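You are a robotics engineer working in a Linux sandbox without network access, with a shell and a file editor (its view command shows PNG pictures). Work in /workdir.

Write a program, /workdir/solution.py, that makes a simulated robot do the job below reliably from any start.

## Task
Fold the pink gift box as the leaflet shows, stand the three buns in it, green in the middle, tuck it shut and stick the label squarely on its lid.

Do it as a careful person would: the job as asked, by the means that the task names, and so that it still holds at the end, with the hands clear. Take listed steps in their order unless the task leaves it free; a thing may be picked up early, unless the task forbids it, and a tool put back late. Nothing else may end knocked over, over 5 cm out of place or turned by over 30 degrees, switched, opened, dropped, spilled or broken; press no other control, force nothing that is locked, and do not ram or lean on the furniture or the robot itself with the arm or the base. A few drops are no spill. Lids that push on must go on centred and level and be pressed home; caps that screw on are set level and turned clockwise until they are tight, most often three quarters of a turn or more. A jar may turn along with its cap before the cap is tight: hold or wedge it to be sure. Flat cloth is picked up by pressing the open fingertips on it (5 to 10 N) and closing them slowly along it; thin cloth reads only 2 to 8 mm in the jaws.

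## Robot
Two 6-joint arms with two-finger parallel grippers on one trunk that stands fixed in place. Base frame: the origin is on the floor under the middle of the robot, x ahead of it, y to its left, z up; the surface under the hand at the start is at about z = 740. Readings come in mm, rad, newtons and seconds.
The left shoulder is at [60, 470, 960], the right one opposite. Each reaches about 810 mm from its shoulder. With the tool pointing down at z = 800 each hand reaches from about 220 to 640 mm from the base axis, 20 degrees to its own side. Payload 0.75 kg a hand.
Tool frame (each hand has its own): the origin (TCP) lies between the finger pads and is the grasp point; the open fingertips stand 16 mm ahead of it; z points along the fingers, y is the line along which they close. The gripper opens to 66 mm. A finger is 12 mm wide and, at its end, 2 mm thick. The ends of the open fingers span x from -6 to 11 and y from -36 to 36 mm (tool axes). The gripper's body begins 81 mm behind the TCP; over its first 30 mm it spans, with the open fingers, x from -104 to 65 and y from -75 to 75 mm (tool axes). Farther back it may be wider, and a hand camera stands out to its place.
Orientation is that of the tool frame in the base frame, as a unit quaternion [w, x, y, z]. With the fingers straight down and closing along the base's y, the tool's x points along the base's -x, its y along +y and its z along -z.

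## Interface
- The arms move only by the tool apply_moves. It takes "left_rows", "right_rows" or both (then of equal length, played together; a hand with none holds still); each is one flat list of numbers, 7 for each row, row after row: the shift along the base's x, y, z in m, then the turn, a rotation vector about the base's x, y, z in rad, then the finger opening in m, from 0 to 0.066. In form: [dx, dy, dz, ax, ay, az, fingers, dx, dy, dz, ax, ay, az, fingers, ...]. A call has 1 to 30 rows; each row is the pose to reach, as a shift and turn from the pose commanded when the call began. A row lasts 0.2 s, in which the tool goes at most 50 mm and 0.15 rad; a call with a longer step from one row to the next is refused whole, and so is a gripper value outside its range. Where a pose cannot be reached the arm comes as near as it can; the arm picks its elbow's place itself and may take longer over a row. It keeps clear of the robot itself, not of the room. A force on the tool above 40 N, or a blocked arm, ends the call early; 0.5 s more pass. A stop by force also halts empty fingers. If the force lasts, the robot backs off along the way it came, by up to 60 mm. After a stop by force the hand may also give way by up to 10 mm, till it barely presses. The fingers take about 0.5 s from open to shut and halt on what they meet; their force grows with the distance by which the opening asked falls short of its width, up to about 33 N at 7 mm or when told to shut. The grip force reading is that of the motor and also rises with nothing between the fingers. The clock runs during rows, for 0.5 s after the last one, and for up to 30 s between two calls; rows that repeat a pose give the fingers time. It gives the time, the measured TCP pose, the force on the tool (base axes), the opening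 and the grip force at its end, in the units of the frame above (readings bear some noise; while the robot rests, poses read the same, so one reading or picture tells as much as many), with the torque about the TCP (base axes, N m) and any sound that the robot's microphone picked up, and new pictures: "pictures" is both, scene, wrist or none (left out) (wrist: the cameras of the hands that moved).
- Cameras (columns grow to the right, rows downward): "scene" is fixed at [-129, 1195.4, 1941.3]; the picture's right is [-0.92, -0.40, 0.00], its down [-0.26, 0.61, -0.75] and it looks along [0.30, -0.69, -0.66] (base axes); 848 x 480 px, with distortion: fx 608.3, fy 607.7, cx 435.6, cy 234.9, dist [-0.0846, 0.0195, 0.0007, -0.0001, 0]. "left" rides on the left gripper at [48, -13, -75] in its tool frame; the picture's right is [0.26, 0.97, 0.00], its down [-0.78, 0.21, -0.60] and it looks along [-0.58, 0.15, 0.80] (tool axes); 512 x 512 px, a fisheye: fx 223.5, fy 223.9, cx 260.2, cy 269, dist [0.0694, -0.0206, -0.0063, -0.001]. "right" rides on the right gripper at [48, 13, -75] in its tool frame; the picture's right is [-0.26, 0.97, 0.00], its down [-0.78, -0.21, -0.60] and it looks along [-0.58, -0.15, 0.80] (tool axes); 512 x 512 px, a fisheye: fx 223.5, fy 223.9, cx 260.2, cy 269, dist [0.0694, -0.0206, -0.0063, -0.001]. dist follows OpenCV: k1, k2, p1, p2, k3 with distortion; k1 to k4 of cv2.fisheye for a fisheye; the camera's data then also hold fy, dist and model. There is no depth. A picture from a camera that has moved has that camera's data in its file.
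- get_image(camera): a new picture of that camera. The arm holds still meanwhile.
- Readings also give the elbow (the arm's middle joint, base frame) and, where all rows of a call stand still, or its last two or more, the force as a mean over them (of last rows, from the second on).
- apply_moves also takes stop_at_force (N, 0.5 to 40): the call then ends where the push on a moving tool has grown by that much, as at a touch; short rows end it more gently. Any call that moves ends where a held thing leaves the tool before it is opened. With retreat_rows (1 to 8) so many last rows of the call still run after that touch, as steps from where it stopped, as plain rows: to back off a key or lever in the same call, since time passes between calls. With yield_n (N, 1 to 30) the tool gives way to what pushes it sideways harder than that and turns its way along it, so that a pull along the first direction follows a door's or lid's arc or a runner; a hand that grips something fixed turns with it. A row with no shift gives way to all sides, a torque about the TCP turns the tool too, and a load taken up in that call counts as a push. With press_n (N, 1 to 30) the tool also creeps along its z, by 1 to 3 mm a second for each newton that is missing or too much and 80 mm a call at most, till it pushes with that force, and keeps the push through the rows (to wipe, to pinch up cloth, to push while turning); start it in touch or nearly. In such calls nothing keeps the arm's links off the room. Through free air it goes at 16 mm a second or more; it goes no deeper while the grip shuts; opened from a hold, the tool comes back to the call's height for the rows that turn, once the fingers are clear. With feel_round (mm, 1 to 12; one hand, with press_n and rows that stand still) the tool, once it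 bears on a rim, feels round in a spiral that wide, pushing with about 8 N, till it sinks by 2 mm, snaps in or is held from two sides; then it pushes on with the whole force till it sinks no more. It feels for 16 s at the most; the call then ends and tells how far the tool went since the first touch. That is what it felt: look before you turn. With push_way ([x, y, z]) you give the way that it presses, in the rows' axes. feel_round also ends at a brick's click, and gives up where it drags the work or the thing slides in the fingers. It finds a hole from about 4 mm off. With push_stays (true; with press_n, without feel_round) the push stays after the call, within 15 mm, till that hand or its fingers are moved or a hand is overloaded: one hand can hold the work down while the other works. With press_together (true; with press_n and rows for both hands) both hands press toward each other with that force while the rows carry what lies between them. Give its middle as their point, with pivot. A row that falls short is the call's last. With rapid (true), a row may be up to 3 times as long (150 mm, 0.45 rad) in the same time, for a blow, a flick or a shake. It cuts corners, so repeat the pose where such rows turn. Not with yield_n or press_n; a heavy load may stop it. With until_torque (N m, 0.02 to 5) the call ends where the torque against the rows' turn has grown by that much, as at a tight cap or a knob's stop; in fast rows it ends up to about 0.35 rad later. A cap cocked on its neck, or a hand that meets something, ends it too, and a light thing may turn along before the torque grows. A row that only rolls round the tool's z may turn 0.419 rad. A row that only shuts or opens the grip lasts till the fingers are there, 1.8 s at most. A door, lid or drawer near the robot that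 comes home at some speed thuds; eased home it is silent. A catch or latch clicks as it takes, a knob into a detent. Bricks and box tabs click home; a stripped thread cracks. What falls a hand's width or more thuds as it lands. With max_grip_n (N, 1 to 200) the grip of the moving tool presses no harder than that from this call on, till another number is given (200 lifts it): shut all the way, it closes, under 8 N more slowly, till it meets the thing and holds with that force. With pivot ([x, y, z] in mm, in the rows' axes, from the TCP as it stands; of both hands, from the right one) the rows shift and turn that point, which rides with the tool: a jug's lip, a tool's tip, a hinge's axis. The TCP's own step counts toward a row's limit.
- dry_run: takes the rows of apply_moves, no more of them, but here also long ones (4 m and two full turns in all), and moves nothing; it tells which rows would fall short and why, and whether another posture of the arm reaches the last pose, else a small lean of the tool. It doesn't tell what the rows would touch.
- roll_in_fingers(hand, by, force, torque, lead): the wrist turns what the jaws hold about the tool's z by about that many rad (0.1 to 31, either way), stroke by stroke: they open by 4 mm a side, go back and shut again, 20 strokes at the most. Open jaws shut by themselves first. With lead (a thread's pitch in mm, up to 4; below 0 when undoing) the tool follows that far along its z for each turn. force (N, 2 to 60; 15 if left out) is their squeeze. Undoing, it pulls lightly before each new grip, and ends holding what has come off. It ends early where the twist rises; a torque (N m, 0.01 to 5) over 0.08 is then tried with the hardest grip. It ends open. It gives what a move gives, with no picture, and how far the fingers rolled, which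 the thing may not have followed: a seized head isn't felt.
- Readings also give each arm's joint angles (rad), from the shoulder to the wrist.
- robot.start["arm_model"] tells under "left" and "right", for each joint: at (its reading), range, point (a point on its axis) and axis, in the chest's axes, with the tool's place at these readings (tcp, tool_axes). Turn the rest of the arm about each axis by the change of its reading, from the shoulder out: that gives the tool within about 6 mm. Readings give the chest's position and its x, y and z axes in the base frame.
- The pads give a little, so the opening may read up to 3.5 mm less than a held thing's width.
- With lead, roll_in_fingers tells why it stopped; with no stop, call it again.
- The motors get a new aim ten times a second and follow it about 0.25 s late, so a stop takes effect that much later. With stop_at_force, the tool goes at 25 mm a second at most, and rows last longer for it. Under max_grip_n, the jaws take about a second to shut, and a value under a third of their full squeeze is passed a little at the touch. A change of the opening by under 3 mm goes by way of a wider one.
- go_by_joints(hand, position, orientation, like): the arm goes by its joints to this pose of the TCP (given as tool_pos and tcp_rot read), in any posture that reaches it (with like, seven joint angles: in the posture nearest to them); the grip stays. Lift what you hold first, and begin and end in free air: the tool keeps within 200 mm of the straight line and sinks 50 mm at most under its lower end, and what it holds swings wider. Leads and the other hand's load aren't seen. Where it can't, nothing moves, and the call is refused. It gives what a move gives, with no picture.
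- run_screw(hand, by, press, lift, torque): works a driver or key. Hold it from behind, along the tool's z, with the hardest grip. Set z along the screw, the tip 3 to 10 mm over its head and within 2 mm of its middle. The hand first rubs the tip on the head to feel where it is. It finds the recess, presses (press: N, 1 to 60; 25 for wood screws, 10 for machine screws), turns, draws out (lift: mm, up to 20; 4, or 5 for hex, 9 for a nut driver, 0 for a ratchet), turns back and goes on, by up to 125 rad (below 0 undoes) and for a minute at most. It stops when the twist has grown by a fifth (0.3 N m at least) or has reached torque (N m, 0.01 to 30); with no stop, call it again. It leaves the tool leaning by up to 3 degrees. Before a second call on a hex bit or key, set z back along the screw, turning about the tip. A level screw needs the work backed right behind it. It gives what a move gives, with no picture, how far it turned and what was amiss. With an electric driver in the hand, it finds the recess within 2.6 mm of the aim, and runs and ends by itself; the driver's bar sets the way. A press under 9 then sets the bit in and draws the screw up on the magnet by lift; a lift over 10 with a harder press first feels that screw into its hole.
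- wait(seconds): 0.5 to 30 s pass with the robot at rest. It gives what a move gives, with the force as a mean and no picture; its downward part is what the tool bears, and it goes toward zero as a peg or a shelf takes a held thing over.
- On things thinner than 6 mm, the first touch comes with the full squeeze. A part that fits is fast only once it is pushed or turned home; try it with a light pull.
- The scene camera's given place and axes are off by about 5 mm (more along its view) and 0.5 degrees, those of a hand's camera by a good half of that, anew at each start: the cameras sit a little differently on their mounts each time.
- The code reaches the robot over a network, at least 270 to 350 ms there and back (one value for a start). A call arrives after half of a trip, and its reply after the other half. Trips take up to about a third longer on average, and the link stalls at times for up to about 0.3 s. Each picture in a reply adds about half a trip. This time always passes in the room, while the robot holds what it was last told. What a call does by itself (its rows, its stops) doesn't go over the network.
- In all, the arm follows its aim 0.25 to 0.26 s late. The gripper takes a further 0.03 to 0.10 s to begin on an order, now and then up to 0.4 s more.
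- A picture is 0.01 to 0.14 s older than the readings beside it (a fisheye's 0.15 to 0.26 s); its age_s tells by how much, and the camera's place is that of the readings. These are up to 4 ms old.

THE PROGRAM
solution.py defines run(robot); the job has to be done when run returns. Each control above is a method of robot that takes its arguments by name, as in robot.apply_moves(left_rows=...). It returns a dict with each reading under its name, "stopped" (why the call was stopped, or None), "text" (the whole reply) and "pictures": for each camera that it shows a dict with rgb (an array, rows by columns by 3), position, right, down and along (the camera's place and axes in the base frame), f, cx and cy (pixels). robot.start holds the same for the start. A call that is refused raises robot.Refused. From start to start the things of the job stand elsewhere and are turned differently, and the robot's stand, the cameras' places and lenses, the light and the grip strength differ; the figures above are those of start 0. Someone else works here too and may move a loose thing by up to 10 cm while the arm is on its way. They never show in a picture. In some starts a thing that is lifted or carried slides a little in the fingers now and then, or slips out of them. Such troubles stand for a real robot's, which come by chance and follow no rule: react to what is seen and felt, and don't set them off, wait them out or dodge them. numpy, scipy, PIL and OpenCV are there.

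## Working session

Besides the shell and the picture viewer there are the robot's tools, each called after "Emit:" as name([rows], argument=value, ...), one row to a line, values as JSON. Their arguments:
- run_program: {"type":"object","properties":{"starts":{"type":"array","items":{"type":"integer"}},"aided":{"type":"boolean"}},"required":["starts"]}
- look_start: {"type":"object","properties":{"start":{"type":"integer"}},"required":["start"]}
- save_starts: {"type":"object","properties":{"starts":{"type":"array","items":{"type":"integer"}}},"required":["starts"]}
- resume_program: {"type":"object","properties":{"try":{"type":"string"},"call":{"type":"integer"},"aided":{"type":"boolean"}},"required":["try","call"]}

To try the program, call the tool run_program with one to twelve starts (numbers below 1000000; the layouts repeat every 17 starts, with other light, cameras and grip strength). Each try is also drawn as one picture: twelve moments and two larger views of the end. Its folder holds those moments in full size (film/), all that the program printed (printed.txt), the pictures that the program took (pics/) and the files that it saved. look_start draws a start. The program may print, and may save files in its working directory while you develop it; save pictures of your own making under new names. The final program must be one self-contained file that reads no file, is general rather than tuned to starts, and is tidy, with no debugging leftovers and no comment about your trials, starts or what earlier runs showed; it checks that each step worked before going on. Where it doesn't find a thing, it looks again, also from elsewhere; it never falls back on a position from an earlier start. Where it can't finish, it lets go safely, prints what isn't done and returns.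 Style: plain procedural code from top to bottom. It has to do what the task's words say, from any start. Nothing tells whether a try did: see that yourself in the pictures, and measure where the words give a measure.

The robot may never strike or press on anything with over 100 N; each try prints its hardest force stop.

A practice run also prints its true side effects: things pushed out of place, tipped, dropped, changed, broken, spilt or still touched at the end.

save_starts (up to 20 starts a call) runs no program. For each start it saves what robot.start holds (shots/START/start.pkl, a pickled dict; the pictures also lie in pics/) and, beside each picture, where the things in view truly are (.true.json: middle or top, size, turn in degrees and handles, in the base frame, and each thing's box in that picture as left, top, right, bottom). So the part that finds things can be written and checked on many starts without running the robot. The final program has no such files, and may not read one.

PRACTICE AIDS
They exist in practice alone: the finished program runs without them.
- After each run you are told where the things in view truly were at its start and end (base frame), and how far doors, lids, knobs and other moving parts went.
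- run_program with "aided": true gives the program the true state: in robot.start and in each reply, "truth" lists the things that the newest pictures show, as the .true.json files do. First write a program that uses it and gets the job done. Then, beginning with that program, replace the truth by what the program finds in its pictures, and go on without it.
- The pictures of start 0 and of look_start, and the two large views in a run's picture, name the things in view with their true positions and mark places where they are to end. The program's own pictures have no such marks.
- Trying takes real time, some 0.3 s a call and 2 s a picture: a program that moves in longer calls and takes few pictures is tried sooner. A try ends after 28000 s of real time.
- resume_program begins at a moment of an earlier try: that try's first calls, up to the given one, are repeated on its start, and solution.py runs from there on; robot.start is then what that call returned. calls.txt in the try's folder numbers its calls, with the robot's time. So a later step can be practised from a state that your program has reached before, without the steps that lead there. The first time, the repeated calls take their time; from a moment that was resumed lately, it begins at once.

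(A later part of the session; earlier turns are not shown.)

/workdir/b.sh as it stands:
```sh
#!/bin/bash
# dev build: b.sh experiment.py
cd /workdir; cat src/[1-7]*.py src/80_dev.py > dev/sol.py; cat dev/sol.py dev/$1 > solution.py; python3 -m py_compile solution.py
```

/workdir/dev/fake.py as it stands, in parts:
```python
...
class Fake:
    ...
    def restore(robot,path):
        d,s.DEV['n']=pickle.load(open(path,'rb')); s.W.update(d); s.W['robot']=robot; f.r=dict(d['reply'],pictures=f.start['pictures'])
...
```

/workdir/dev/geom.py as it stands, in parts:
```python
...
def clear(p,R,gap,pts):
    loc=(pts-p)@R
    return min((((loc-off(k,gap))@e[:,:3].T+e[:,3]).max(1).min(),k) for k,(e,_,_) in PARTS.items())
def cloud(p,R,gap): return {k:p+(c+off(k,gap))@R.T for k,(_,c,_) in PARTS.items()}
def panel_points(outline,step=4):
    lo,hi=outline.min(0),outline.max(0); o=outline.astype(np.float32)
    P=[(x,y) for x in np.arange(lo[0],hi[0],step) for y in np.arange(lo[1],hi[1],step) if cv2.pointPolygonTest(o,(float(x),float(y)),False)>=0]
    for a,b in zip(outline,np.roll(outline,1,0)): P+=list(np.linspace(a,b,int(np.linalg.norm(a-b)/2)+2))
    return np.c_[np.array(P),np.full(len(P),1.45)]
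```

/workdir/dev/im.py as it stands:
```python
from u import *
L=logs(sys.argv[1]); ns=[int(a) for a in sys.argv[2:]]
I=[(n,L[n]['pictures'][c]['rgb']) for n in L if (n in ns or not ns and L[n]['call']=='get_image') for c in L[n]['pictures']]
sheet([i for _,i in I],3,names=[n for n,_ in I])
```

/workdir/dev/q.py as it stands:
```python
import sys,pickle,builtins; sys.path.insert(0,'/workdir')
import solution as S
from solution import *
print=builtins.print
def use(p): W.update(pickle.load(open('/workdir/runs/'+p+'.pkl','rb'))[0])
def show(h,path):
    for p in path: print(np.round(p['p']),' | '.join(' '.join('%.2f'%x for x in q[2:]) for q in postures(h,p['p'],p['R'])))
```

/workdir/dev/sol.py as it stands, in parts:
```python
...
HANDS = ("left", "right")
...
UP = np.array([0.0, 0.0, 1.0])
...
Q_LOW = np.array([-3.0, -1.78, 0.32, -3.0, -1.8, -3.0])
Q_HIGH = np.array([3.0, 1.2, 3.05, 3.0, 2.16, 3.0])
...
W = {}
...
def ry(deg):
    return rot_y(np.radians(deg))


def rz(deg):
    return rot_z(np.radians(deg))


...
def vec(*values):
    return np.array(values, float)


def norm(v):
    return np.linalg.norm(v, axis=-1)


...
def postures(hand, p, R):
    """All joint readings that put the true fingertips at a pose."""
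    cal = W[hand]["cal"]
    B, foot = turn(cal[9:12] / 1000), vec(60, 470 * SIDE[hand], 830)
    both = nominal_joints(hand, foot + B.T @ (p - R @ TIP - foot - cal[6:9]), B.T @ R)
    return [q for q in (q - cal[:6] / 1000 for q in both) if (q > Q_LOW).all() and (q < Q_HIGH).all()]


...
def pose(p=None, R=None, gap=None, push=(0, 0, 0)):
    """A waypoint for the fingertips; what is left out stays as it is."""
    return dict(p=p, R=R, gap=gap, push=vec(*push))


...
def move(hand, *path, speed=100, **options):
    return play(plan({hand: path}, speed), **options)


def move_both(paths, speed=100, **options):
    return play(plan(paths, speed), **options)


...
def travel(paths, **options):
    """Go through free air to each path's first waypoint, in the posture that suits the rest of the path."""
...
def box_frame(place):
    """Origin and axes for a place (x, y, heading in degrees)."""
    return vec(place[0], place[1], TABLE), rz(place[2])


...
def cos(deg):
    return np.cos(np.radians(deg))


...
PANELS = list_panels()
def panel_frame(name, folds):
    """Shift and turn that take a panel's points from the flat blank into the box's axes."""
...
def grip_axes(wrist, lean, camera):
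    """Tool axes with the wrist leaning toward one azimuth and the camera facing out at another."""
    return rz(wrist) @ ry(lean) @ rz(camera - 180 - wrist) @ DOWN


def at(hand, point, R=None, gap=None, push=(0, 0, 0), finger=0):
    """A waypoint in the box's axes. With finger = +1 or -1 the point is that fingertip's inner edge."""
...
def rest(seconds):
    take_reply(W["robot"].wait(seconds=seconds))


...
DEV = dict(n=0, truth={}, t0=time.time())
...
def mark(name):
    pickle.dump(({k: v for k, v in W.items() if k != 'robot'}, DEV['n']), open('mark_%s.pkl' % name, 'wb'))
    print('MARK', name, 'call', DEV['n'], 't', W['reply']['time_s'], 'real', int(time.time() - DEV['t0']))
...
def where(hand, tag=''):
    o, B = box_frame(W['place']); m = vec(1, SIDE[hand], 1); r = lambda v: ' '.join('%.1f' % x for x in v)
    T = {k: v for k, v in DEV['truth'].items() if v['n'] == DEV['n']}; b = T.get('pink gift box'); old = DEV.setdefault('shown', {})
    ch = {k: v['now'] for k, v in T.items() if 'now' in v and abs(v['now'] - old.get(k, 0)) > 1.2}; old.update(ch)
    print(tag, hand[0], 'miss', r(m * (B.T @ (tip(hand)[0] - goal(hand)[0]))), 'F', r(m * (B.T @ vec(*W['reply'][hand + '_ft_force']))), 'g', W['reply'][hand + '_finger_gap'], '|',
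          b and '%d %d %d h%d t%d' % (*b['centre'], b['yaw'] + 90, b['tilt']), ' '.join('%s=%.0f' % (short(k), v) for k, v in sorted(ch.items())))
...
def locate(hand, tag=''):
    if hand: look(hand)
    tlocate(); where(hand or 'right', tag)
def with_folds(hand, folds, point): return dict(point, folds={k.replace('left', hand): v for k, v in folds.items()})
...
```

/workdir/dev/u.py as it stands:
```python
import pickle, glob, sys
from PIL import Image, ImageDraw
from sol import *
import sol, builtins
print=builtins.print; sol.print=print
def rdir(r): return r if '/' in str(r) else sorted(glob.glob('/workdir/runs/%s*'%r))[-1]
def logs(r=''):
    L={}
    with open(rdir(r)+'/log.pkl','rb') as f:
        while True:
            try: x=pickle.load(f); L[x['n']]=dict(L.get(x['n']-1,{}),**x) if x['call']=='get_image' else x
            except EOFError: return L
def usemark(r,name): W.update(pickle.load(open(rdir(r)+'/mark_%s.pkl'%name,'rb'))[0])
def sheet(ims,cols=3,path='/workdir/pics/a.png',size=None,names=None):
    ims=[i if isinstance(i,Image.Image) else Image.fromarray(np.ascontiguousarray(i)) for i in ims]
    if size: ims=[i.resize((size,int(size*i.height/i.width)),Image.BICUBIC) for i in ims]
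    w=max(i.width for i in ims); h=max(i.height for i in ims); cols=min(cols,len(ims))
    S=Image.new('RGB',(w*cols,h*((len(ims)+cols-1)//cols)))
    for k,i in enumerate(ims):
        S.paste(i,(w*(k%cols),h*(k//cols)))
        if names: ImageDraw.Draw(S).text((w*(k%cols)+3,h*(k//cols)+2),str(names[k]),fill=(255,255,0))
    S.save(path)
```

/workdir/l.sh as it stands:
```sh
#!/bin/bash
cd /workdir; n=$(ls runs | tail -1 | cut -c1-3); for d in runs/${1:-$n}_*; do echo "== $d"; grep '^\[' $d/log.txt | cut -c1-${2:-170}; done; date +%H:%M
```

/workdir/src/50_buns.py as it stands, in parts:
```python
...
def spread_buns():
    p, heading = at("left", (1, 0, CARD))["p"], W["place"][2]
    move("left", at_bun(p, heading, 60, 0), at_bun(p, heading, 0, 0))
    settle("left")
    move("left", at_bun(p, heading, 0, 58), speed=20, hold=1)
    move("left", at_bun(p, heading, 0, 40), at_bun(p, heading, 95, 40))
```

Emit:
resume_program(try="039_start2", call=181, aided=true)

```text
start 2: the program ran to its end; ended at 619 s after 57 calls; force stops 0; side effects: none; picture: runs/041_start2/film.png
truly, at the start (base frame, mm): pink gift box middle [359.0, -28.0, 741.0], turned -58.0 degrees; purple cased bun middle [282.0, 341.0, 759.0], turned -115.0 degrees; green cased bun middle [399.0, 339.0, 759.0], turned -72.0 degrees; purple cased bun middle [620.0, 261.0, 759.0], turned -20.0 degrees; order label middle [520.0, -346.0, 815.0], turned -87.0 degrees; pink gift box left back ear middle [361.0, 118.0, 741.0], turned to 0.0 degrees (shut 90.0, open 0.0); pink gift box left lid wing middle [434.0, 153.0, 741.0], turned to 0.0 degrees (shut 90.0, open 0.0); pink gift box left inner wall middle [254.0, 138.0, 741.0], turned to -0.0 degrees (shut 90.0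, open 0.0); pink gift box left wall top middle [271.0, 112.0, 741.0], turned to -0.0 degrees (shut 90.0, open 0.0); pink gift box left outer wall middle [288.0, 84.0, 741.0], turned to -0.0 degrees (shut 90.0, open 0.0); pink gift box front wall middle [291.0, -70.0, 741.0], turned to 0.0 degrees (shut 90.0, open 0.0); pink gift box left front ear middle [227.0, 34.0, 741.0], turned to -0.0 degrees (shut 90.0, open 0.0); pink gift box right front ear middle [357.0, -174.0, 741.0], turned to -0.0 degrees (shut 90.0, open 0.0); pink gift box back wall middle [427.0, 15.0, 741.0], turned to -0.0 degrees (shut 90.0, open 0.0); pink gift box right outer wall middle [429.0, -140.0, 741.0], turned to -0.0 degrees (shut 90.0, open 0.0); pink gift box lid middle [494.0, 57.0, 741.0], turned to -0.0 degrees (shut 90.0, open 0.0)
truly, at the end (base frame, mm): pink gift box middle [380.0, 48.0, 741.0], turned -89.0 degrees; purple cased bun middle [381.0, -16.0, 762.0], turned -13.0 degrees; green cased bun middle [382.0, 47.0, 762.0], turned -82.0 degrees; purple cased bun middle [391.0, 107.0, 762.0], turned -41.0 degrees; order label middle [520.0, -346.0, 815.0], turned -87.0 degrees; pink gift box lid middle [434.0, 48.0, 849.0], turned to -0.2 degrees (shut 90.0, open 0.0); pink gift box tuck flap middle [436.0, 48.0, 925.0], turned to 0.0 degrees (shut 90.0, open 0.0); pink gift box back wall middle [432.0, 48.0, 771.0], turned to 88.6 degrees (shut 90.0, open 0.0); pink gift box front wall middle [325.0, 47.0, 770.0], turned to 83.5 degrees (shut 90.0, open 0.0); pink gift box right wall top middle [381.0, -52.0, 800.0], turned to 89.0 degrees (shut 90.0, open 0.0); pink gift box left wall top middle [379.0, 148.0, 800.0], turned to 87.9 degrees (shut 90.0, open 0.0);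 pink gift box right lid wing middle [435.0, -65.0, 850.0], turned to 1.0 degrees (shut 90.0, open 0.0); pink gift box left lid wing middle [433.0, 162.0, 850.0], turned to -0.9 degrees (shut 90.0, open 0.0); pink gift box right inner wall middle [381.0, -49.0, 771.0], turned to 90.3 degrees (shut 90.0, open 0.0); pink gift box left inner wall middle [379.0, 144.0, 772.0], turned to 91.4 degrees (shut 90.0, open 0.0); pink gift box right outer wall middle [381.0, -56.0, 771.0], turned to 89.5 degrees (shut 90.0, open 0.0)
truly, parts that move: pink gift box left back ear turns from 90 (shut) to 0 (open) degrees: 0 at the start, 0 to 89.4 on the way, 89.4 at the end; pink gift box left lid wing turns from 90 (shut) to 0 (open) degrees: 0 at the start, -1 to 0 on the way, -0.9 at the end; pink gift box left inner wall turns from 90 (shut) to 0 (open) degrees: -0 at the start, -0 to 91.4 on the way, 91.4 at the end; pink gift box left wall top turns from 90 (shut) to 0 (open) degrees: -0 at the start, -0 to 89.2 on the way, 87.9 at the end; pink gift box left outer wall turns from 90 (shut) to 0 (open) degrees: -0 at the start, -0 to 89.6 on the way, 89.5 at the end; pink gift box front wall turns from 90 (shut) to 0 (open) degrees: 0 at the start, 0 to 83.5 on the way, 83.5 at the end; pink gift box left front ear turns from 90 (shut) to 0 (open) degrees: -0 at the start, -0 to 89.4 on the way, 89.4 at the end; pink gift box right front ear turns from 90 (shut) to 0 (open) degrees: -0 at the start, -0 to 89.4 on the way, 89.4 at the end
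```

```bash
cd /workdir && ./l.sh; cd dev; python3 im.py 041
```

```text
== runs/041_start2
[186]  l miss -0.4 0.1 -0.3 F 0.1 -0.2 -3.6 g 29.4 | 380 50 741 h0 t0 BW=89 FW=84 LBE=89 LFE=89 LIW=91 LOW=90 LWT=88 RWT=89
[193] gripped l miss 2.1 -0.6 0.8 F -2.4 0.6 2.3 g 54.7 | 380 50 741 h0 t0 
[197] down l miss 0.6 -0.0 2.3 F -3.5 5.7 4.3 g 54.7 | 381 50 741 h0 t0 RBE=89 RIW=90 ROW=90
[200]  l miss 0.4 1.1 -2.5 F 0.5 0.3 -3.2 g 59.8 | 380 47 741 h1 t0 RFE=89
[200] buns [('p', -1, -41, 22, 0), ('g', 23, 292, 19, 0), ('p', 243, 211, 19, 0)]
[207] gripped l miss 2.0 -1.9 4.5 F -2.6 0.4 1.6 g 52.4 | 380 47 741 h1 t0 
[214] down l miss -0.6 -1.1 5.0 F -3.7 4.0 5.9 g 52.4 | 380 47 741 h1 t0 
[217]  l miss -0.9 1.3 0.1 F 0.0 0.2 -3.3 g 57.3 | 380 48 741 h1 t0 
[217] buns [('p', -1, -42, 22, 0), ('g', 23, 291, 19, 0), ('p', 10, 42, 22, 0)]
[223]  l miss 2.4 -0.2 -1.3 F -0.5 0.3 -2.0 g 40.0 | 380 48 741 h1 t0 
[223] buns [('p', 0, -64, 22, 0), ('g', 23, 291, 19, 0), ('p', 12, 59, 22, 0)]
[230] gripped l miss 1.3 1.2 -0.6 F -0.9 1.2 2.4 g 54.3 | 380 48 741 h1 t0 
[235] down l miss 0.6 0.2 1.2 F -2.4 4.2 3.0 g 54.3 | 380 48 741 h1 t0 
[238]  l miss 2.0 -0.7 0.1 F -0.5 -0.4 -2.6 g 59.3 | 380 48 741 h1 t0 
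[238] buns [('p', 0, -64, 22, 0), ('g', 2, -1, 22, 0), ('p', 12, 59, 22, 0)]
[238] MARK buns call 238 t 617.8 real 80
[238] real 80
04:52
```

```bash
cd /workdir && sed -i 's/at_bun(p, heading, 0, 58)/at_bun(p, heading, 0, 56)/' src/50_buns.py && cat > src/60_lid.py <<'E'


# ---------------------------------------------------------------- the lid

UPRIGHT = {"back wall": 89, "lid": 1}


def lid_pinch(hand, gap=0, back=0):
    R = grip_axes(90, 65, 90)
    return with_folds(hand, {"back wall": 89}, at(hand, vec(52.5, 78, 120) - back * R[:, 2], R, gap))


def hold_lid(hand):
    travel({hand: [lid_pinch(hand, 60, 85), lid_pinch(hand)]})
    move(hand, lid_pinch(hand, 60), lid_pinch(hand), hold=3)


def straddle(hand, name, angle, point, R, off=0, shift=(0, 0, 0)):
    """One finger behind the upright lid, the other on the outside of a wing or of the tuck flap."""
    folds = dict(UPRIGHT, **{name: angle})
    base, P = panel_frame(name, folds)
    point = base + P @ vec(*point, -off - np.interp(angle, (30, 90), (2, 0))) + shift
    push = P[:, 2] * (off == 0) * np.interp(angle, (0, 90, 140), (0, 1, 0.5)) * (2.4 if name == "tuck flap" else 1.4)
    return with_folds(hand, folds, at(hand, point, R, max(55 - point[0], 0), push, -np.sign(R[0, 1])))


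def fold_wing(hand, peak=140):
    def on_wing(angle, off=0, out=0):
        R = grip_axes(np.interp(angle, (0, 80), (68, 90)), 65, 90)
        return straddle(hand, "left lid wing", angle, (168, 129), R, off, (0, out, 0))

    start = W["folds"].get(hand + " lid wing", 0)
    path = [on_wing(start, 14, 40), on_wing(start, 12)] + [on_wing(a) for a in np.linspace(start, peak, 14)]
    travel({hand: path})
    move(hand, *path[1:], speed=50)
    where(hand, "wing")  # DEV
    rest(6)
    move(hand, *[on_wing(a, 1) for a in np.linspace(peak, 70, 6)], on_wing(70, 2, 40), speed=70)
    W["folds"][hand + " lid wing"] = 83


def fold_flap(hand):
    def on_flap(angle, off=0, up=0):
        R = ry(np.interp(angle, (0, 80), (18, 0))) @ grip_axes(90, 20, 90)
        return straddle(hand, "tuck flap", angle, (247, 15), R, off, (0, 0, up))

    start = W["folds"].get("tuck flap", 0)
    path = [on_flap(start, 14, 35), on_flap(start, 12)] + [on_flap(a) for a in np.linspace(start, 170, 17)]
    travel({hand: path})
    move(hand, *path[1:11], speed=50)
    where(hand, "flap")  # DEV
    move(hand, *path[11:], speed=50)
    where(hand, "flap")  # DEV
    move(hand, pose(gap=0), hold=2)
    where(hand, "flap")  # DEV
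    W["folds"]["tuck flap"] = 170
E
cat > dev/e22.py <<'E'
def dev(robot):
    restore(robot,'/workdir/runs/041_start2/mark_buns.pkl')
    hold_lid('left'); where('left','hold'); W['place']=vec(372,0,0); move('left',lid_pinch('left'),speed=50); where('left'); mark('held')
    fold_wing('right'); locate('right'); mark('wing')
    fold_flap('right'); mark('flap')
    move('left',lid_pinch('left',40),lid_pinch('left',40,85)); locate('left')
    fold_wing('left'); locate('left'); mark('wings')
    move('right',pose(gap=66),at('right',(30,30,200))); locate('right'); locate('left'); mark('creased')
E
./b.sh e22.py && python3 dev/fake.py 2; grep tight /tmp/fake/log.txt
```

```text
posture_for:312 < travel:347 < fold_flap:1113 < dev:1217 < run:1160 Trouble('the right hand cannot work at [442. -15. 972.]')
fake ok 246 calls 28 s [372.   0.   0.]
```

```bash
cd /workdir/dev && python3 - <<'E'
from q import *
use('041_start2/mark_buns'); W['place']=vec(360,0,0)
for h in HANDS:
  for back in (18,8,0):
    for lean,cam in ((20,90),(30,90),(40,90),(30,270)):
        print(h,back,lean,cam,end=' '); show(h,[at(h,(70,20,230),ry(back)@grip_axes(90,lean,cam))])
E
```

```text
left 18 20 90 [430.  20. 970.] 
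left 18 30 90 [430.  20. 970.] 0.76 0.61 1.51 -0.86 | 0.76 -2.53 -1.50 2.28
left 18 40 90 [430.  20. 970.] 1.04 0.77 1.29 -1.02 | 1.04 -2.37 -1.28 2.13
left 18 30 270 [430.  20. 970.] 0.81 0.61 1.49 2.26 | 0.81 -2.53 -1.48 -0.88
left 8 20 90 [430.  20. 970.] 0.66 0.36 1.56 -0.81 | 0.66 -2.78 -1.55 2.33
left 8 30 90 [430.  20. 970.] 0.97 0.51 1.31 -0.94 | 0.97 -2.63 -1.30 2.21
left 8 40 90 [430.  20. 970.] 1.18 0.71 1.12 -1.11 | 1.18 -2.44 -1.11 2.03
left 8 30 270 [430.  20. 970.] 1.01 0.52 1.29 2.19 | 1.01 -2.62 -1.28 -0.95
left 0 20 90 [430.  20. 970.] 0.87 0.27 1.37 -0.84 | 0.87 -2.87 -1.36 2.30
left 0 30 90 [430.  20. 970.] 1.11 0.43 1.15 -0.97 | 1.11 -2.71 -1.14 2.17
left 0 40 90 [430.  20. 970.] 1.29 0.66 0.98 -1.17 | 1.29 -2.49 -0.97 1.97
left 0 30 270 [430.  20. 970.] 1.14 0.44 1.13 2.15 | 1.14 -2.70 -1.12 -0.99
right 18 20 90 [430. -20. 970.] 
right 18 30 90 [430. -20. 970.] 0.77 0.59 1.48 -0.77 | 0.77 -2.55 -1.52 2.37
right 18 40 90 [430. -20. 970.] 1.05 0.76 1.27 -0.93 | 1.05 -2.39 -1.30 2.22
right 18 30 270 [430. -20. 970.] 0.83 0.60 1.46 2.35 | 0.83 -2.55 -1.50 -0.79
right 8 20 90 [430. -20. 970.] 0.67 0.35 1.54 -0.72 | 0.67 -2.80 -1.57 2.42
right 8 30 90 [430. -20. 970.] 0.98 0.49 1.28 -0.85 | 0.98 -2.65 -1.32 2.30
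right 8 40 90 [430. -20. 970.] 1.20 0.69 1.10 -1.02 | 1.20 -2.45 -1.13 2.12
right 8 30 270 [430. -20. 970.] 1.02 0.50 1.27 2.28 | 1.02 -2.64 -1.30 -0.86
right 0 20 90 [430. -20. 970.] 0.88 0.25 1.35 -0.75 | 0.88 -2.89 -1.38 2.40
right 0 30 90 [430. -20. 970.] 1.12 0.42 1.12 -0.88 | 1.12 -2.73 -1.16 2.26
right 0 40 90 [430. -20. 970.] 1.30 0.64 0.95 -1.08 | 1.30 -2.50 -0.99 2.06
right 0 30 270 [430. -20. 970.] 1.15 0.42 1.11 2.24 | 1.15 -2.72 -1.14 -0.90
```

```bash
cd /workdir && sed -i 's/(0, 80), (18, 0))) @ grip_axes(90, 20, 90)/(0, 80), (12, 0))) @ grip_axes(90, 30, 90)/; s/(247, 15)/(247, 5)/' src/60_lid.py && sed -i 's/vec(372,0,0)/vec(362,0,0)/' dev/e22.py && ./b.sh e22.py && python3 dev/fake.py 2; grep tight /tmp/fake/log.txt
```

```text
  248 fold_flap:8<dev:4 14 rows: r TF -4 (5 f+)
  250 fold_flap:12<dev:4 1 rows: r L -6 (0 f-); r TF -11 (0 rail)
  251 dev:5 6 rows: r L -6 (0 f-); r TF -6 (0 f-)
  253 travel:15<fold_wing:7 4 rows: r L -6 (0 f-); r TF -6 (0 f-)
  254 fold_wing:8<dev:6 20 rows: r L -4 (0 f-); r TF -4 (0 f-); l TF 2 (19 f+)
  256 fold_wing:11<dev:6 9 rows: l TF 2 (0 f+); r L -4 (0 f-); r TF -4 (0 f-)
fake ok 260 calls 58 s [362.   0.   0.]
```

Emit:
resume_program(try="041_start2", call=238, aided=true)

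```text
start 2: the program ran to its end; ended at 683 s after 22 calls; force stops 0; side effects: gift box flap is still touched; picture: runs/042_start2/film.png
truly, at the start (base frame, mm): pink gift box middle [359.0, -28.0, 741.0], turned -58.0 degrees; purple cased bun middle [282.0, 341.0, 759.0], turned -115.0 degrees; green cased bun middle [399.0, 339.0, 759.0], turned -72.0 degrees; purple cased bun middle [620.0, 261.0, 759.0], turned -20.0 degrees; order label middle [520.0, -346.0, 815.0], turned -87.0 degrees; pink gift box left back ear middle [361.0, 118.0, 741.0], turned to 0.0 degrees (shut 90.0, open 0.0); pink gift box left lid wing middle [434.0, 153.0, 741.0], turned to 0.0 degrees (shut 90.0, open 0.0); pink gift box left inner wall middle [254.0, 138.0, 741.0], turned to -0.0 degrees (shut 90.0, open 0.0); pink gift box left wall top middle [271.0, 112.0, 741.0], turned to -0.0 degrees (shut 90.0, open 0.0); pink gift box left outer wall middle [288.0, 84.0, 741.0], turned to -0.0 degrees (shut 90.0, open 0.0); pink gift box front wall middle [291.0, -70.0, 741.0], turned to 0.0 degrees (shut 90.0, open 0.0); pink gift box left front ear middle [227.0, 34.0, 741.0], turned to -0.0 degrees (shut 90.0, open 0.0); pink gift box right front ear middle [357.0, -174.0, 741.0], turned to -0.0 degrees (shut 90.0, open 0.0); pink gift box back wall middle [427.0, 15.0, 741.0], turned to -0.0 degrees (shut 90.0, open 0.0); pink gift box right outer wall middle [429.0, -140.0, 741.0], turned to -0.0 degrees (shut 90.0, open 0.0); pink gift box lid middle [494.0, 57.0, 741.0], turned to -0.0 degrees (shut 90.0, open 0.0)
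truly, at the end (base frame, mm): pink gift box middle [308.0, 1.0, 742.0], turned -100.0 degrees; purple cased bun middle [305.0, -67.0, 762.0], turned -9.0 degrees; green cased bun middle [305.0, -13.0, 762.0], turned -76.0 degrees; purple cased bun middle [318.0, 50.0, 762.0], turned -35.0 degrees; order label middle [520.0, -346.0, 815.0], turned -87.0 degrees; pink gift box tuck flap middle [346.0, -5.0, 924.0], turned to 6.8 degrees (shut 90.0, open 0.0); pink gift box left lid wing middle [370.0, 105.0, 849.0], turned to 7.9 degrees (shut 90.0, open 0.0); pink gift box lid middle [354.0, -7.0, 849.0], turned to 2.7 degrees (shut 90.0, open 0.0); pink gift box left wall top middle [325.0, 100.0, 800.0], turned to 87.7 degrees (shut 90.0, open 0.0); pink gift box left outer wall middle [326.0, 103.0, 771.0], turned to 89.5 degrees (shut 90.0, open 0.0); pink gift box right lid wing middle [333.0, -118.0, 850.0], turned to 5.1 degrees (shut 90.0, open 0.0); pink gift box left front ear middle [293.0, 106.0, 771.0], turned to 89.4 degrees (shut 90.0, open 0.0); pink gift box back wall middle [358.0, -7.0, 771.0], turned to 91.3 degrees (shut 90.0, open 0.0); pink gift box right wall top middle [291.0, -97.0, 800.0], turned to 88.9 degrees (shut 90.0, open 0.0); pink gift box right inner wall middle [292.0, -94.0, 771.0], turned to 90.4 degrees (shut 90.0, open 0.0); pink gift box front wall middle [254.0, 11.0, 770.0], turned to 83.5 degrees (shut 90.0, open 0.0)
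truly, parts that move: pink gift box left back ear turns from 90 (shut) to 0 (open) degrees: 0 at the start, 0 to 89.5 on the way, 89.5 at the end; pink gift box left lid wing turns from 90 (shut) to 0 (open) degrees: 0 at the start, -1 to 11.9 on the way, 7.9 at the end; pink gift box left inner wall turns from 90 (shut) to 0 (open) degrees: -0 at the start, -0 to 91.5 on the way, 91.5 at the end; pink gift box left wall top turns from 90 (shut) to 0 (open) degrees: -0 at the start, -0 to 89.2 on the way, 87.7 at the end; pink gift box left outer wall turns from 90 (shut) to 0 (open) degrees: -0 at the start, -0 to 89.6 on the way, 89.5 at the end; pink gift box front wall turns from 90 (shut) to 0 (open) degrees: 0 at the start, 0 to 83.5 on the way, 83.5 at the end; pink gift box left front ear turns from 90 (shut) to 0 (open) degrees: -0 at the start, -0 to 89.4 on the way, 89.4 at the end; pink gift box right front ear turns from 90 (shut) to 0 (open) degrees: -0 at the start, -0 to -0 on the way, -0 at the end
```

```bash
cd /workdir && ./l.sh; cd dev; python3 im.py 042
```

```text
== runs/042_start2
[240] hold l miss 0.9 -0.6 -0.4 F -1.8 1.6 0.9 g 2.1 | 380 48 741 h1 t0 BW=89 FW=84 LBE=89 LFE=89 LIW=91 LOW=90 LWT=88
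[241]  l miss 1.4 0.7 -0.3 F -2.3 2.6 1.3 g 1.8 | 365 0 742 h0 t0 L=1
[241] MARK held call 241 t 629.5 real 75
[243] wing r miss 10.5 8.4 1.8 F -2.0 6.1 2.5 g 26.9 | 348 12 741 h-10 t0 LLW=5 L=-0 RIW=90 RLW=10 RWT=89
[246]  r miss 1.2 -0.9 1.5 F 3.5 -1.5 -2.8 g 36.6 | 357 -1 742 h-2 t0 LLW=2 L=1 RLW=5 ROW=90
[246] MARK wing call 246 t 648.5 real 104
[248] flap r miss 15.4 4.8 14.5 F 6.0 -2.2 7.4 g 40.2 | 356 -1 742 h-6 t0 BW=90 L=8 TF=20
[249] flap r miss 15.3 3.4 17.5 F -4.4 7.9 12.5 g 10.1 | 356 4 742 h-8 t0 BW=91 L=3 TF=16
[250] flap r miss 15.9 3.0 17.2 F -2.1 5.1 10.9 g 0.0 | 356 4 742 h-8 t0 
[250] MARK flap call 250 t 660.1 real 123
[252]  l miss 2.0 -0.6 0.9 F 4.0 -1.1 -3.2 g 39.6 | 357 8 741 h-7 t0 L=8 RBE=89 TF=12
[254] wing l miss 4.2 4.7 0.9 F -3.0 3.0 1.6 g 26.9 | 348 5 741 h0 t0 LLW=12 L=10 TF=9
[257]  l miss 2.0 -0.2 -0.3 F 4.0 -2.5 -2.7 g 36.6 | 344 4 741 h3 t0 LLW=8
[257] MARK wings call 257 t 679.1 real 153
[259]  r miss 3.4 -0.7 -0.1 F 4.3 -5.2 0.1 g 66.0 | 308 1 742 h-10 t0 L=3 TF=7
[260]  l miss 0.8 0.2 0.0 F -1.8 0.2 -0.6 g 36.6 | 308 1 742 h-10 t0 
[260] MARK creased call 260 t 682.0 real 161
[260] real 161
04:57
```

```bash
cd /workdir
cat > src/60_lid.py <<'E'


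# ---------------------------------------------------------------- the lid

def both_hands(waypoint, *steps):
    return {hand: [waypoint(hand, *step) for step in steps] for hand in HANDS}


def wing_pinch(hand, angle, gap=0, back=0):
    R = rz(angle) @ grip_axes(90, 60, 90)
    point = vec(52.5, 92, 116) + rz(angle) @ vec(0, 21, 0) - back * R[:, 2]
    return with_folds(hand, {"left lid wing": angle}, at(hand, point, R, gap))


def wing_squeeze(hand, angle, out=0):
    """One finger behind the upright lid, the other on the wing's outside."""
    point = vec(52.5, 92 + out, 116) + rz(angle) @ vec(np.interp(angle, (30, 90), (3.5, 1.5)), 37, 0)
    R = grip_axes(90, 65, 90)
    gap = np.interp(angle, (80, 105), (61, 54)) - point[0]
    force = np.interp(angle, (45, 90, 140), (0, 1.6, 2.2)) * (out == 0)
    return with_folds(hand, {"left lid wing": angle}, at(hand, point, R, gap, (0, -force, 0), -np.sign(R[0, 1])))


def bend_wings():
    travel(both_hands(wing_pinch, (0, 50, 60), (0,), (45,), (88,)))
    move_both(both_hands(wing_pinch, (0, 50), (0,)), hold=3)
    where("left", "wings pinched"); where("right")  # DEV
    move_both(both_hands(wing_pinch, *zip(np.linspace(0, 88, 12))), hold=10)
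    where("left", "wings bent"); where("right")  # DEV
    move_both(both_hands(wing_pinch, *zip(np.linspace(88, 48, 6)), (48, 30), (48, 30), (48, 30, 55)))
    W["folds"].update({hand + " lid wing": 45 for hand in HANDS})


def crease_wings(peak=142):
    start = min(W["folds"][hand + " lid wing"] for hand in HANDS)
    paths = both_hands(wing_squeeze, (start, 35), (start, 8), *zip(np.linspace(start, peak, 12)))
    travel(paths)
    move_both(paths, speed=40)
    where("left", "wings squeezed"); where("right")  # DEV
    rest(6)
    move_both(both_hands(wing_squeeze, *[(a, 1) for a in np.linspace(peak, 70, 6)], (70, 50)), speed=60)
    W["folds"].update({hand + " lid wing": 85 for hand in HANDS})


def flap_pinch(angle, gap=0, back=0):
    R = ry(-angle) @ grip_axes(90, 45, 90)
    point = vec(52.5 + angle / 15, -12, 158.5) + ry(-angle) @ vec(0, 0, 27) - back * R[:, 2]
    return with_folds("right", {"tuck flap": angle}, at("right", point, R, gap, -UP * (gap == 0) * angle / 20))


def bend_flap(peak=100):
    travel({"right": [flap_pinch(0, 50, 60)] + [flap_pinch(a) for a in np.linspace(0, peak, 5)]})
    move("right", flap_pinch(0, 50), flap_pinch(0), hold=3)
    where("right", "flap pinched")  # DEV
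    move("right", *[flap_pinch(a) for a in np.linspace(0, peak, 12)], hold=5)
    where("right", "flap bent")  # DEV
    move("right", *[flap_pinch(a) for a in np.linspace(peak, 54, 6)], flap_pinch(54, 1), flap_pinch(54, 30), flap_pinch(54, 30),
         flap_pinch(54, 30, 60))
    W["folds"]["tuck flap"] = 54
E
cat > dev/e22.py <<'E'
def dev(robot):
    restore(robot,'/workdir/runs/042_start2/mark_held.pkl')
    R=grip_axes(90,65,90); move('left',pose(gap=40),at('left',vec(52.5,78,120)-90*R[:,2])); locate('left'); mark('ready')
    bend_wings(); locate('left'); mark('bent')
    crease_wings(); locate('left'); mark('wings')
    bend_flap(); locate('right'); mark('creased')
E
./b.sh e22.py && python3 dev/fake.py 2; grep tight /tmp/fake/log.txt
```

```text
  245 bend_wings:2<dev:3 5 rows: l LLW -4 (4 f+); r RLW -4 (4 f-)
  246 bend_wings:4<dev:3 23 rows: l LLW -4 (0 f+); r RLW -4 (0 f-)
  248 bend_wings:6<dev:3 16 rows: l LLW -3 (10 f+); r RLW -3 (10 f-)
  251 crease_wings:4<dev:4 17 rows: l L -3 (16 f+); r L -3 (16 f-); l LLW -3 (16 f+); r RLW -3 (16 f-)
  253 crease_wings:7<dev:4 11 rows: l L -3 (0 f+); l LLW -3 (0 f+); r L -3 (0 f-); r RLW -3 (0 f-)
posture_for:312 < travel:347 < bend_flap:1116 < dev:1221 < run:1163 Trouble('the right hand cannot work at [414. -30. 968.]')
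fake ok 254 calls 40 s [362.   0.   0.]
```

```bash
cd /workdir/dev && python3 - <<'E'
from q import *
use('042_start2/mark_held')
for lean,cam in ((45,90),(45,270),(60,90),(30,90)):
    print(lean,cam)
    show('right',[at('right',vec(52.5, -12, 158.5) + ry(-a) @ vec(0, 0, 27),ry(-a)@grip_axes(90,lean,cam)) for a in (0,25,50,75,100)])
E
```

```text
45 90
[414.  12. 926.] 1.40 0.81 0.77 -1.24 | 1.40 -2.33 -0.81 1.90
[403.  12. 923.] 1.70 0.87 0.28 -1.58 | 1.70 -2.27 -0.31 1.57
[394.  12. 916.] 1.90 -2.86 0.24 1.92 | 1.90 0.28 -0.28 -1.22
[388.  12. 905.] 2.00 -2.76 0.78 1.58 | 2.00 0.38 -0.81 -1.56
[388.  12. 894.] 1.96 -2.84 1.26 1.37 | 1.96 0.31 -1.29 -1.78
45 270
[414.  12. 926.] 1.42 0.83 0.77 1.88 | 1.42 -2.31 -0.80 -1.26
[403.  12. 923.] 1.71 0.92 0.28 1.51 | 1.71 -2.22 -0.31 -1.63
[394.  12. 916.] 1.91 -2.92 0.25 -1.17 | 1.91 0.23 -0.28 1.97
[388.  12. 905.] 2.01 -2.78 0.78 -1.54 | 2.01 0.36 -0.81 1.60
[388.  12. 894.] 1.97 -2.85 1.26 -1.77 | 1.97 0.29 -1.29 1.37
60 90
[414.  12. 926.] 1.58 1.35 0.73 -1.77 | 1.58 -1.79 -0.76 1.38
[403.  12. 923.] 1.79 1.80 0.48 -2.54 | 1.79 -1.34 -0.51 0.60
[394.  12. 916.] 1.95 2.61 0.53 2.62 | 1.95 -0.53 -0.56 -0.52
[388.  12. 905.] 2.02 2.97 0.85 1.94 | 2.02 -0.17 -0.89 -1.20
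[388.  12. 894.] 1.99 -0.12 -1.24 -1.62
30 90
[414.  12. 926.] 1.15 0.41 1.01 -0.86 | 1.15 -2.73 -1.04 2.28
[403.  12. 923.] 1.52 -0.03 0.50 -0.66
[394.  12. 916.] 1.77 -1.50 0.36 0.64 | 1.77 1.64 -0.39 -2.50
[388.  12. 905.] 1.88 -2.20 0.82 1.19 | 1.88 0.94 -0.85 -1.96
[388.  12. 894.] 1.83 -2.44 1.31 1.21 | 1.83 0.70 -1.34 -1.93
```

```bash
cd /workdir && sed -i 's/R = ry(-angle) @ grip_axes(90, 45, 90)/R = ry(-angle) @ grip_axes(90, 57, 90)/' src/60_lid.py && ./b.sh e22.py && python3 dev/fake.py 2 | tail -5; grep tight /tmp/fake/log.txt
```

```text
  253 crease_wings:7<dev:4 11 rows: l L -3 (0 f+); l LLW -3 (0 f+); r L -3 (0 f-); r RLW -3 (0 f-)
  256 bend_flap:2<dev:5 5 rows: r TF -6 (4 f-)
  257 bend_flap:4<dev:5 23 rows: r TF -6 (0 f-); r RLW -13 (22 eye)
  258 bend_flap:6<dev:5 17 rows: r TF -4 (0 eye); r RLW -13 (0 eye)
fake ok 259 calls 55 s [362.   0.   0.]
```

```bash
cd /workdir && cat > dev/e22.py <<'E'
def dev(robot):
    restore(robot,'/workdir/runs/042_start2/mark_held.pkl')
    R=grip_axes(90,65,90); move('left',pose(gap=40),at('left',vec(52.5,78,120)-90*R[:,2])); locate('left'); mark('ready')
    bend_flap(); locate('right'); mark('flap')
    bend_wings(); locate('left'); mark('bent')
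    crease_wings(); locate('left'); mark('wings')
E
sed -i 's/angle \/ 15, -12, 158.5/angle \/ 15, 0, 158.5/;s/grip_axes(90, 57, 90)/grip_axes(90, 57, 270)/' src/60_lid.py; ./b.sh e22.py && python3 dev/fake.py 2 | grep -v wings; grep tight /tmp/fake/log.txt
```

```text
posture_for:312 < travel:347 < bend_flap:1116 < dev:1219 < run:1163 Trouble('the right hand cannot work at [414. -50. 958.]')
fake ok 243 calls 2 s [362.   0.   0.]
```

```bash
cd /workdir && sed -i 's/grip_axes(90, 57, 270)/grip_axes(90, 57, 90)/' src/60_lid.py; ./b.sh e22.py && python3 dev/fake.py 2; grep tight /tmp/fake/log.txt
```

```text
  245 bend_flap:2<dev:3 5 rows: r TF -6 (4 f-)
  246 bend_flap:4<dev:3 23 rows: r TF -6 (0 f-)
  247 bend_flap:6<dev:3 17 rows: r TF -3 (0 f-)
  250 bend_wings:2<dev:4 5 rows: l LLW -4 (4 f+); r RLW -4 (4 f-)
  251 bend_wings:4<dev:4 23 rows: l LLW -4 (0 f+); r RLW -4 (0 f-)
  253 bend_wings:6<dev:4 16 rows: l LLW -3 (10 f+); r RLW -3 (10 f-)
  256 crease_wings:4<dev:5 17 rows: l L -3 (16 f+); r L -3 (16 f-); l LLW -3 (16 f+); r RLW -3 (16 f-)
  258 crease_wings:7<dev:5 11 rows: l L -3 (0 f+); l LLW -3 (0 f+); r L -3 (0 f-); r RLW -3 (0 f-)
fake ok 259 calls 56 s [362.   0.   0.]
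```

Emit:
resume_program(try="042_start2", call=241, aided=true)

```text
start 2: the program ran to its end; ended at 692 s after 18 calls; force stops 0; side effects: none; picture: runs/043_start2/film.png
truly, at the start (base frame, mm): pink gift box middle [359.0, -28.0, 741.0], turned -58.0 degrees; purple cased bun middle [282.0, 341.0, 759.0], turned -115.0 degrees; green cased bun middle [399.0, 339.0, 759.0], turned -72.0 degrees; purple cased bun middle [620.0, 261.0, 759.0], turned -20.0 degrees; order label middle [520.0, -346.0, 815.0], turned -87.0 degrees; pink gift box left back ear middle [361.0, 118.0, 741.0], turned to 0.0 degrees (shut 90.0, open 0.0); pink gift box left lid wing middle [434.0, 153.0, 741.0], turned to 0.0 degrees (shut 90.0, open 0.0); pink gift box left inner wall middle [254.0, 138.0, 741.0], turned to -0.0 degrees (shut 90.0, open 0.0); pink gift box left wall top middle [271.0, 112.0, 741.0], turned to -0.0 degrees (shut 90.0, open 0.0); pink gift box left outer wall middle [288.0, 84.0, 741.0], turned to -0.0 degrees (shut 90.0, open 0.0); pink gift box front wall middle [291.0, -70.0, 741.0], turned to 0.0 degrees (shut 90.0, open 0.0); pink gift box left front ear middle [227.0, 34.0, 741.0], turned to -0.0 degrees (shut 90.0, open 0.0); pink gift box right front ear middle [357.0, -174.0, 741.0], turned to -0.0 degrees (shut 90.0, open 0.0); pink gift box back wall middle [427.0, 15.0, 741.0], turned to -0.0 degrees (shut 90.0, open 0.0); pink gift box right outer wall middle [429.0, -140.0, 741.0], turned to -0.0 degrees (shut 90.0, open 0.0); pink gift box lid middle [494.0, 57.0, 741.0], turned to -0.0 degrees (shut 90.0, open 0.0)
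truly, at the end (base frame, mm): pink gift box middle [383.0, -2.0, 741.0], turned -88.0 degrees; purple cased bun middle [384.0, -66.0, 762.0], turned -12.0 degrees; green cased bun middle [383.0, -3.0, 762.0], turned -80.0 degrees; purple cased bun middle [391.0, 57.0, 762.0], turned -39.0 degrees; order label middle [520.0, -346.0, 815.0], turned -87.0 degrees; pink gift box right lid wing middle [418.0, -94.0, 850.0], turned to 88.6 degrees (shut 90.0, open 0.0); pink gift box left lid wing middle [412.0, 92.0, 850.0], turned to 85.8 degrees (shut 90.0, open 0.0); pink gift box right wall top middle [386.0, -102.0, 800.0], turned to 89.0 degrees (shut 90.0, open 0.0); pink gift box left wall top middle [380.0, 98.0, 800.0], turned to 87.8 degrees (shut 90.0, open 0.0); pink gift box right outer wall middle [387.0, -106.0, 771.0], turned to 89.5 degrees (shut 90.0, open 0.0); pink gift box right inner wall middle [386.0, -98.0, 771.0], turned to 90.3 degrees (shut 90.0, open 0.0); pink gift box left outer wall middle [380.0, 101.0, 771.0], turned to 89.5 degrees (shut 90.0, open 0.0); pink gift box left inner wall middle [380.0, 94.0, 772.0], turned to 91.4 degrees (shut 90.0, open 0.0); pink gift box right front ear middle [354.0, -103.0, 771.0], turned to 89.4 degrees (shut 90.0, open 0.0); pink gift box left front ear middle [348.0, 97.0, 771.0], turned to 89.4 degrees (shut 90.0, open 0.0); pink gift box lid middle [436.0, 0.0, 849.0], turned to -0.1 degrees (shut 90.0, open 0.0)
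truly, parts that move: pink gift box left back ear turns from 90 (shut) to 0 (open) degrees: 0 at the start, 0 to 89.4 on the way, 89.4 at the end; pink gift box left lid wing turns from 90 (shut) to 0 (open) degrees: 0 at the start, -0.9 to 145.7 on the way, 85.8 at the end; pink gift box left inner wall turns from 90 (shut) to 0 (open) degrees: -0 at the start, -0 to 91.4 on the way, 91.4 at the end; pink gift box left wall top turns from 90 (shut) to 0 (open) degrees: -0 at the start, -0 to 87.9 on the way, 87.8 at the end; pink gift box left outer wall turns from 90 (shut) to 0 (open) degrees: -0 at the start, -0 to 89.5 on the way, 89.5 at the end; pink gift box front wall turns from 90 (shut) to 0 (open) degrees: 0 at the start, 0 to 83.5 on the way, 83.5 at the end; pink gift box left front ear turns from 90 (shut) to 0 (open) degrees: -0 at the start, -0 to 89.4 on the way, 89.4 at the end; pink gift box right front ear turns from 90 (shut) to 0 (open) degrees: -0 at the start, -0 to 89.4 on the way, 89.4 at the end
```

```bash
cd /workdir && ./l.sh
```

```text
== runs/043_start2
[243]  l miss -0.3 -0.9 -1.5 F 3.2 -1.0 -2.9 g 39.8 | 365 0 741 h0 t0 BW=89 FW=84 LBE=89 LFE=89 LIW=91 LOW=90 LWT=88 L=1
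[243] MARK ready call 243 t 631.8 real 14
[245] flap pinched r miss 0.6 -0.7 0.9 F -1.7 1.4 0.2 g 1.8 | 365 1 742 h0 t0 RWT=89
[246] flap bent r miss -0.7 -1.9 -1.4 F -4.0 2.7 10.6 g 2.1 | 382 3 741 h1 t0 L=8 RBE=89 RIW=90 ROW=90 TF=94
[248]  r miss -0.0 -2.3 2.3 F 2.5 -2.5 -1.3 g 29.9 | 380 1 741 h1 t0 L=1 TF=48
[248] MARK flap call 248 t 653.2 real 40
[250] wings pinched l miss -0.4 -2.3 -0.8 F -3.2 2.6 0.6 g 1.8 | 380 1 742 h1 t0 
[250]  r miss -0.3 -0.1 -1.1 F -2.2 3.0 0.9 g 2.1 | 380 1 742 h1 t0 
[252] wings bent l miss 0.6 0.1 -0.8 F -0.3 3.6 0.9 g 2.1 | 381 0 742 h2 t0 BW=90 LLW=87 RFE=89 RLW=88
[252]  r miss -0.1 0.2 -0.9 F -0.5 4.1 1.3 g 2.1 | 381 0 742 h2 t0 
[254]  l miss 0.3 -0.7 0.4 F 2.3 -1.4 -3.7 g 29.9 | 382 1 741 h2 t0 LLW=48 RLW=48
[254] MARK bent call 254 t 673.0 real 65
[256] wings squeezed l miss -4.4 -3.5 2.0 F -3.9 4.0 1.0 g 25.3 | 377 -2 741 h2 t0 LLW=145 RLW=149
[256]  r miss -4.6 -3.7 0.6 F -3.4 3.6 1.4 g 25.3 | 377 -2 741 h2 t0 
[259]  l miss 0.9 -0.6 -0.6 F 3.4 -1.4 -2.9 g 42.1 | 383 -2 741 h2 t0 LLW=86 RLW=89
[259] MARK wings call 259 t 691.5 real 84
[259] real 84
05:01
```

```bash
cd /workdir && cat >> src/60_lid.py <<'E'


def lid_cage(lid, flap, off=0, lean=None, press=0):
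    """The right hand astride the lid's front corner: one fingertip on the tuck flap, one over the lid."""
    folds = {"back wall": 90, "lid": lid, "tuck flap": flap}
    R = ry(-(max(lid + flap / 2 - 86, -6) if lean is None else lean)) @ grip_axes(90, 24, 90)
    gap, front = 60 * cos(flap / 2) + 4, -np.sign(R[0, 1])
    if lean is None:
        shift, P = panel_frame("tuck flap", folds)
        point = at("right", shift + P @ vec(238.5, 0, -1.5 - off), R, gap, P[:, 2] * max(flap - 52, 0) / 11, front)
    else:
        shift, P = panel_frame("lid", folds)
        point = at("right", shift + P @ vec(180, 0, -1.5 - off), R, gap, P[:, 2] * press, -front)
    return with_folds("right", folds, point)


def back_stop(force=0, off=0):
    return at("left", (57 + off, 0, 48 + off), grip_axes(40, 55, 130), 0, (-force, 0, 0))


def shut_lid():
    lid, flap = W["folds"]["lid"], W["folds"]["tuck flap"]
    down = [lid_cage(lid, flap, 25), lid_cage(lid, flap, 6)]
    down += [lid_cage(*step) for step in np.linspace((lid, flap), (54, flap + 10), 8)]
    travel({"left": [back_stop(0, 30), back_stop()]})
    move("left", back_stop())
    travel({"right": down + [lid_cage(69, 103)]})
    move("right", *down[1:], speed=50)
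    where("right", "lid down")  # DEV
    for steps in (np.linspace((54, flap + 10), (55, 108), 7), np.linspace((55, 108), (69, 104), 4)):
        move_both({"right": [lid_cage(*step) for step in steps],
                   "left": [back_stop(max(step[1] - 75, 0) / 10) for step in steps]}, speed=40)
        where("right", "tuck"); where("left")  # DEV
    move_both({"right": [lid_cage(a, 100, 0, lean, 2.5) for a, lean in ((70, 30), (72, 15), (76, 5), (82, -3), (90, -5))]
               + [lid_cage(91, 100, 0, -5, 5)], "left": [back_stop()]}, speed=40)
    where("right", "shut")  # DEV
    rest(8)
    move_both({"right": [lid_cage(90, 100, off, -5) for off in (0, 10, 70)],
               "left": [back_stop(0, off) for off in (0, 5, 40)]}, speed=50)
    W["folds"].update({"lid": 90, "tuck flap": 85})
E
cat > dev/e22.py <<'E'
def dev(robot):
    restore(robot,'/workdir/runs/043_start2/mark_wings.pkl')
    shut_lid(); locate('right'); rest(10); locate('right'); mark('shut')
E
./b.sh e22.py && python3 dev/fake.py 2; grep tight /tmp/fake/log.txt
```

```text
posture_for:312 < travel:347 < shut_lid:1148 < dev:1258 < run:1203 Trouble('the left hand cannot work at [468.   1. 818.]')
fake ok 259 calls 0 s [381.   -1.6   2. ]
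```

```bash
cd /workdir/dev && python3 - <<'E'
from q import *
import geom
use('043_start2/mark_wings'); print(W['folds'])
o,B=box_frame(W['place'])
P=np.vstack([o+(panel_frame(k,W['folds'])[0]+geom.panel_points(v[3])@panel_frame(k,W['folds'])[1].T)@B.T for k,v in PANELS.items()])
out=[]
for az in range(40,90,8):
  for lean in (45,55,65,72):
    for cam in range(0,360,20):
        pt=at('left',(60,0,50),grip_axes(az,lean,cam)); qs=postures('left',pt['p'],pt['R'])
        if not qs: continue
        room=max(min((q-Q_LOW).min(),(Q_HIGH-q).min(),abs(q[4])) for q in qs)
        c=geom.clear(pt['p'],pt['R'],0,P); z=min(v[:,2].min() for v in geom.cloud(pt['p'],pt['R'],0).values())-740
        out.append((min(c[0],0)+min(room,0.35)*20+min(z-10,0),az,lean,cam,round(room,2),round(c[0],1),c[1],round(z)))
for x in sorted(out)[::-1][:10]: print(*x)
E
```

```text
{'right outer wall': 89.5, 'left lid wing': 85.8, 'left back ear': 89.4, 'right wall top': 89.0, 'right front ear': 89.4, 'right inner wall': 90.3, 'right back ear': 89.4, 'back wall': np.float64(89.42741029784621), 'left outer wall': 89.5, 'front wall': np.float64(83.66363910409467), 'left wall top': 87.8, 'left inner wall': 91.4, 'left front ear': 89.4, 'right lid wing': 88.6, 'lid': -0.1, 'tuck flap': 48.0}
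2.328070837726015 64 65 340 0.12 2.6 f+ 17
1.149700101254969 64 72 60 0.06 0.7 rail 17
0.7223642028006001 72 45 180 0.27 -4.7 rail 48
0.5149793447695448 64 72 40 0.06 -0.7 f- 13
0.0987952747778742 56 65 340 0.0 3.7 f+ 15
0.06000739546418998 56 65 320 0.0 2.3 rail 17
-0.7428730141685893 56 55 320 0.08 -2.3 rail 38
-0.8244984455208915 64 65 0 0.12 -3.2 cam 14
-1.53935040357187 72 65 0 0.2 -5.6 f- 14
-2.0248757948191427 56 55 40 0.07 -3.4 rail 46
```

```bash
cd /workdir/dev && cat > psearch.py <<'E'
from q import *
import geom
def psearch(h,point,gap,azs,leans,cams=range(0,360,20),want=2,n=6):
    o,B=box_frame(W['place'])
    P=np.vstack([o+(panel_frame(k,W['folds'])[0]+geom.panel_points(v[3])@panel_frame(k,W['folds'])[1].T)@B.T for k,v in PANELS.items()])
    out=[]
    for az in azs:
      for lean in leans:
        for cam in cams:
            pt=at(h,point,grip_axes(az,lean,cam)); qs=postures(h,pt['p'],pt['R'])
            if not qs: continue
            room=max(min((q-Q_LOW).min(),(Q_HIGH-q).min(),abs(q[4])) for q in qs)
            c=geom.clear(pt['p'],pt['R'],gap,P); c2=geom.clear(pt['p'],pt['R'],gap,P[norm(P-pt['p'])>40]); z=min(v[:,2].min() for v in geom.cloud(pt['p'],pt['R'],gap).values())-740
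            out.append((round(min(c[0],want)+min(c2[0],12)/2+min(room,0.45)*20+min(z-15,0),1),az,lean,cam,round(room,2),round(c[0],1),c[1],round(c2[0]),c2[1],round(z)))
    for x in sorted(out)[::-1][:n]: print(*x)
E
python3 - <<'E'
from psearch import *
use('043_start2/mark_wings'); W['place']=vec(318,15,0)
psearch('left',(60,0,50),0,range(32,90,8),(40,48,56,65))
E
```

```text
8.9 48 56 320 0.19 3.6 f+ 6 f+ 38
8.8 64 65 340 0.27 2.6 f+ 3 f+ 17
8.5 48 65 320 0.11 3.8 f+ 8 f+ 18
8.5 40 56 160 0.06 3.7 f+ 11 eye 33
8.4 56 65 340 0.2 3.7 f+ 6 cam 15
8.3 48 65 40 0.11 4.1 f- 8 f- 29
```

```bash
cd /workdir/dev && python3 - <<'E'
from psearch import *
use('043_start2/mark_wings'); W['place']=vec(318,15,0)
show('left',[at('left',(60,0,50),grip_axes(*a)) for a in ((48,56,320),(64,65,340),(40,56,160))])
W['place']=vec(330,0,0); psearch('left',(60,35,50),0,range(32,90,8),(40,48,56,65))
W['place']=vec(330,0,20); psearch('left',(60,10,50),0,range(32,90,8),(40,48,56,65))
E
```

```text
[378.  15. 790.] 1.11 1.03 1.35 2.61 | 1.11 -2.11 -1.34 -0.53
[378.  15. 790.] 1.42 1.37 1.17 2.50 | 1.42 -1.77 -1.16 -0.64
[378.  15. 790.] 0.85 0.96 1.52 0.01
10.7 64 56 80 0.34 4.1 rail 4 rail 44
10.5 64 56 260 0.33 4.5 rail 5 rail 15
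10.5 56 65 80 0.2 5.5 f- 9 f- 26
10.5 48 56 340 0.2 3.9 f+ 9 f+ 33
10.2 64 65 160 0.26 3.0 f- 6 f- 17
10.2 48 65 60 0.11 5.8 f- 12 f- 28
13.2 40 56 160 0.3 3.7 f+ 10 eye 33
13.1 48 65 340 0.32 4.3 f+ 12 f- 14
13.0 40 65 320 0.25 3.5 f+ 12 f+ 15
13.0 40 56 340 0.32 4.3 f+ 9 cam 34
13.0 40 56 0 0.32 4.5 f- 9 cam 41
12.9 40 56 320 0.32 3.6 f+ 9 f+ 35
```

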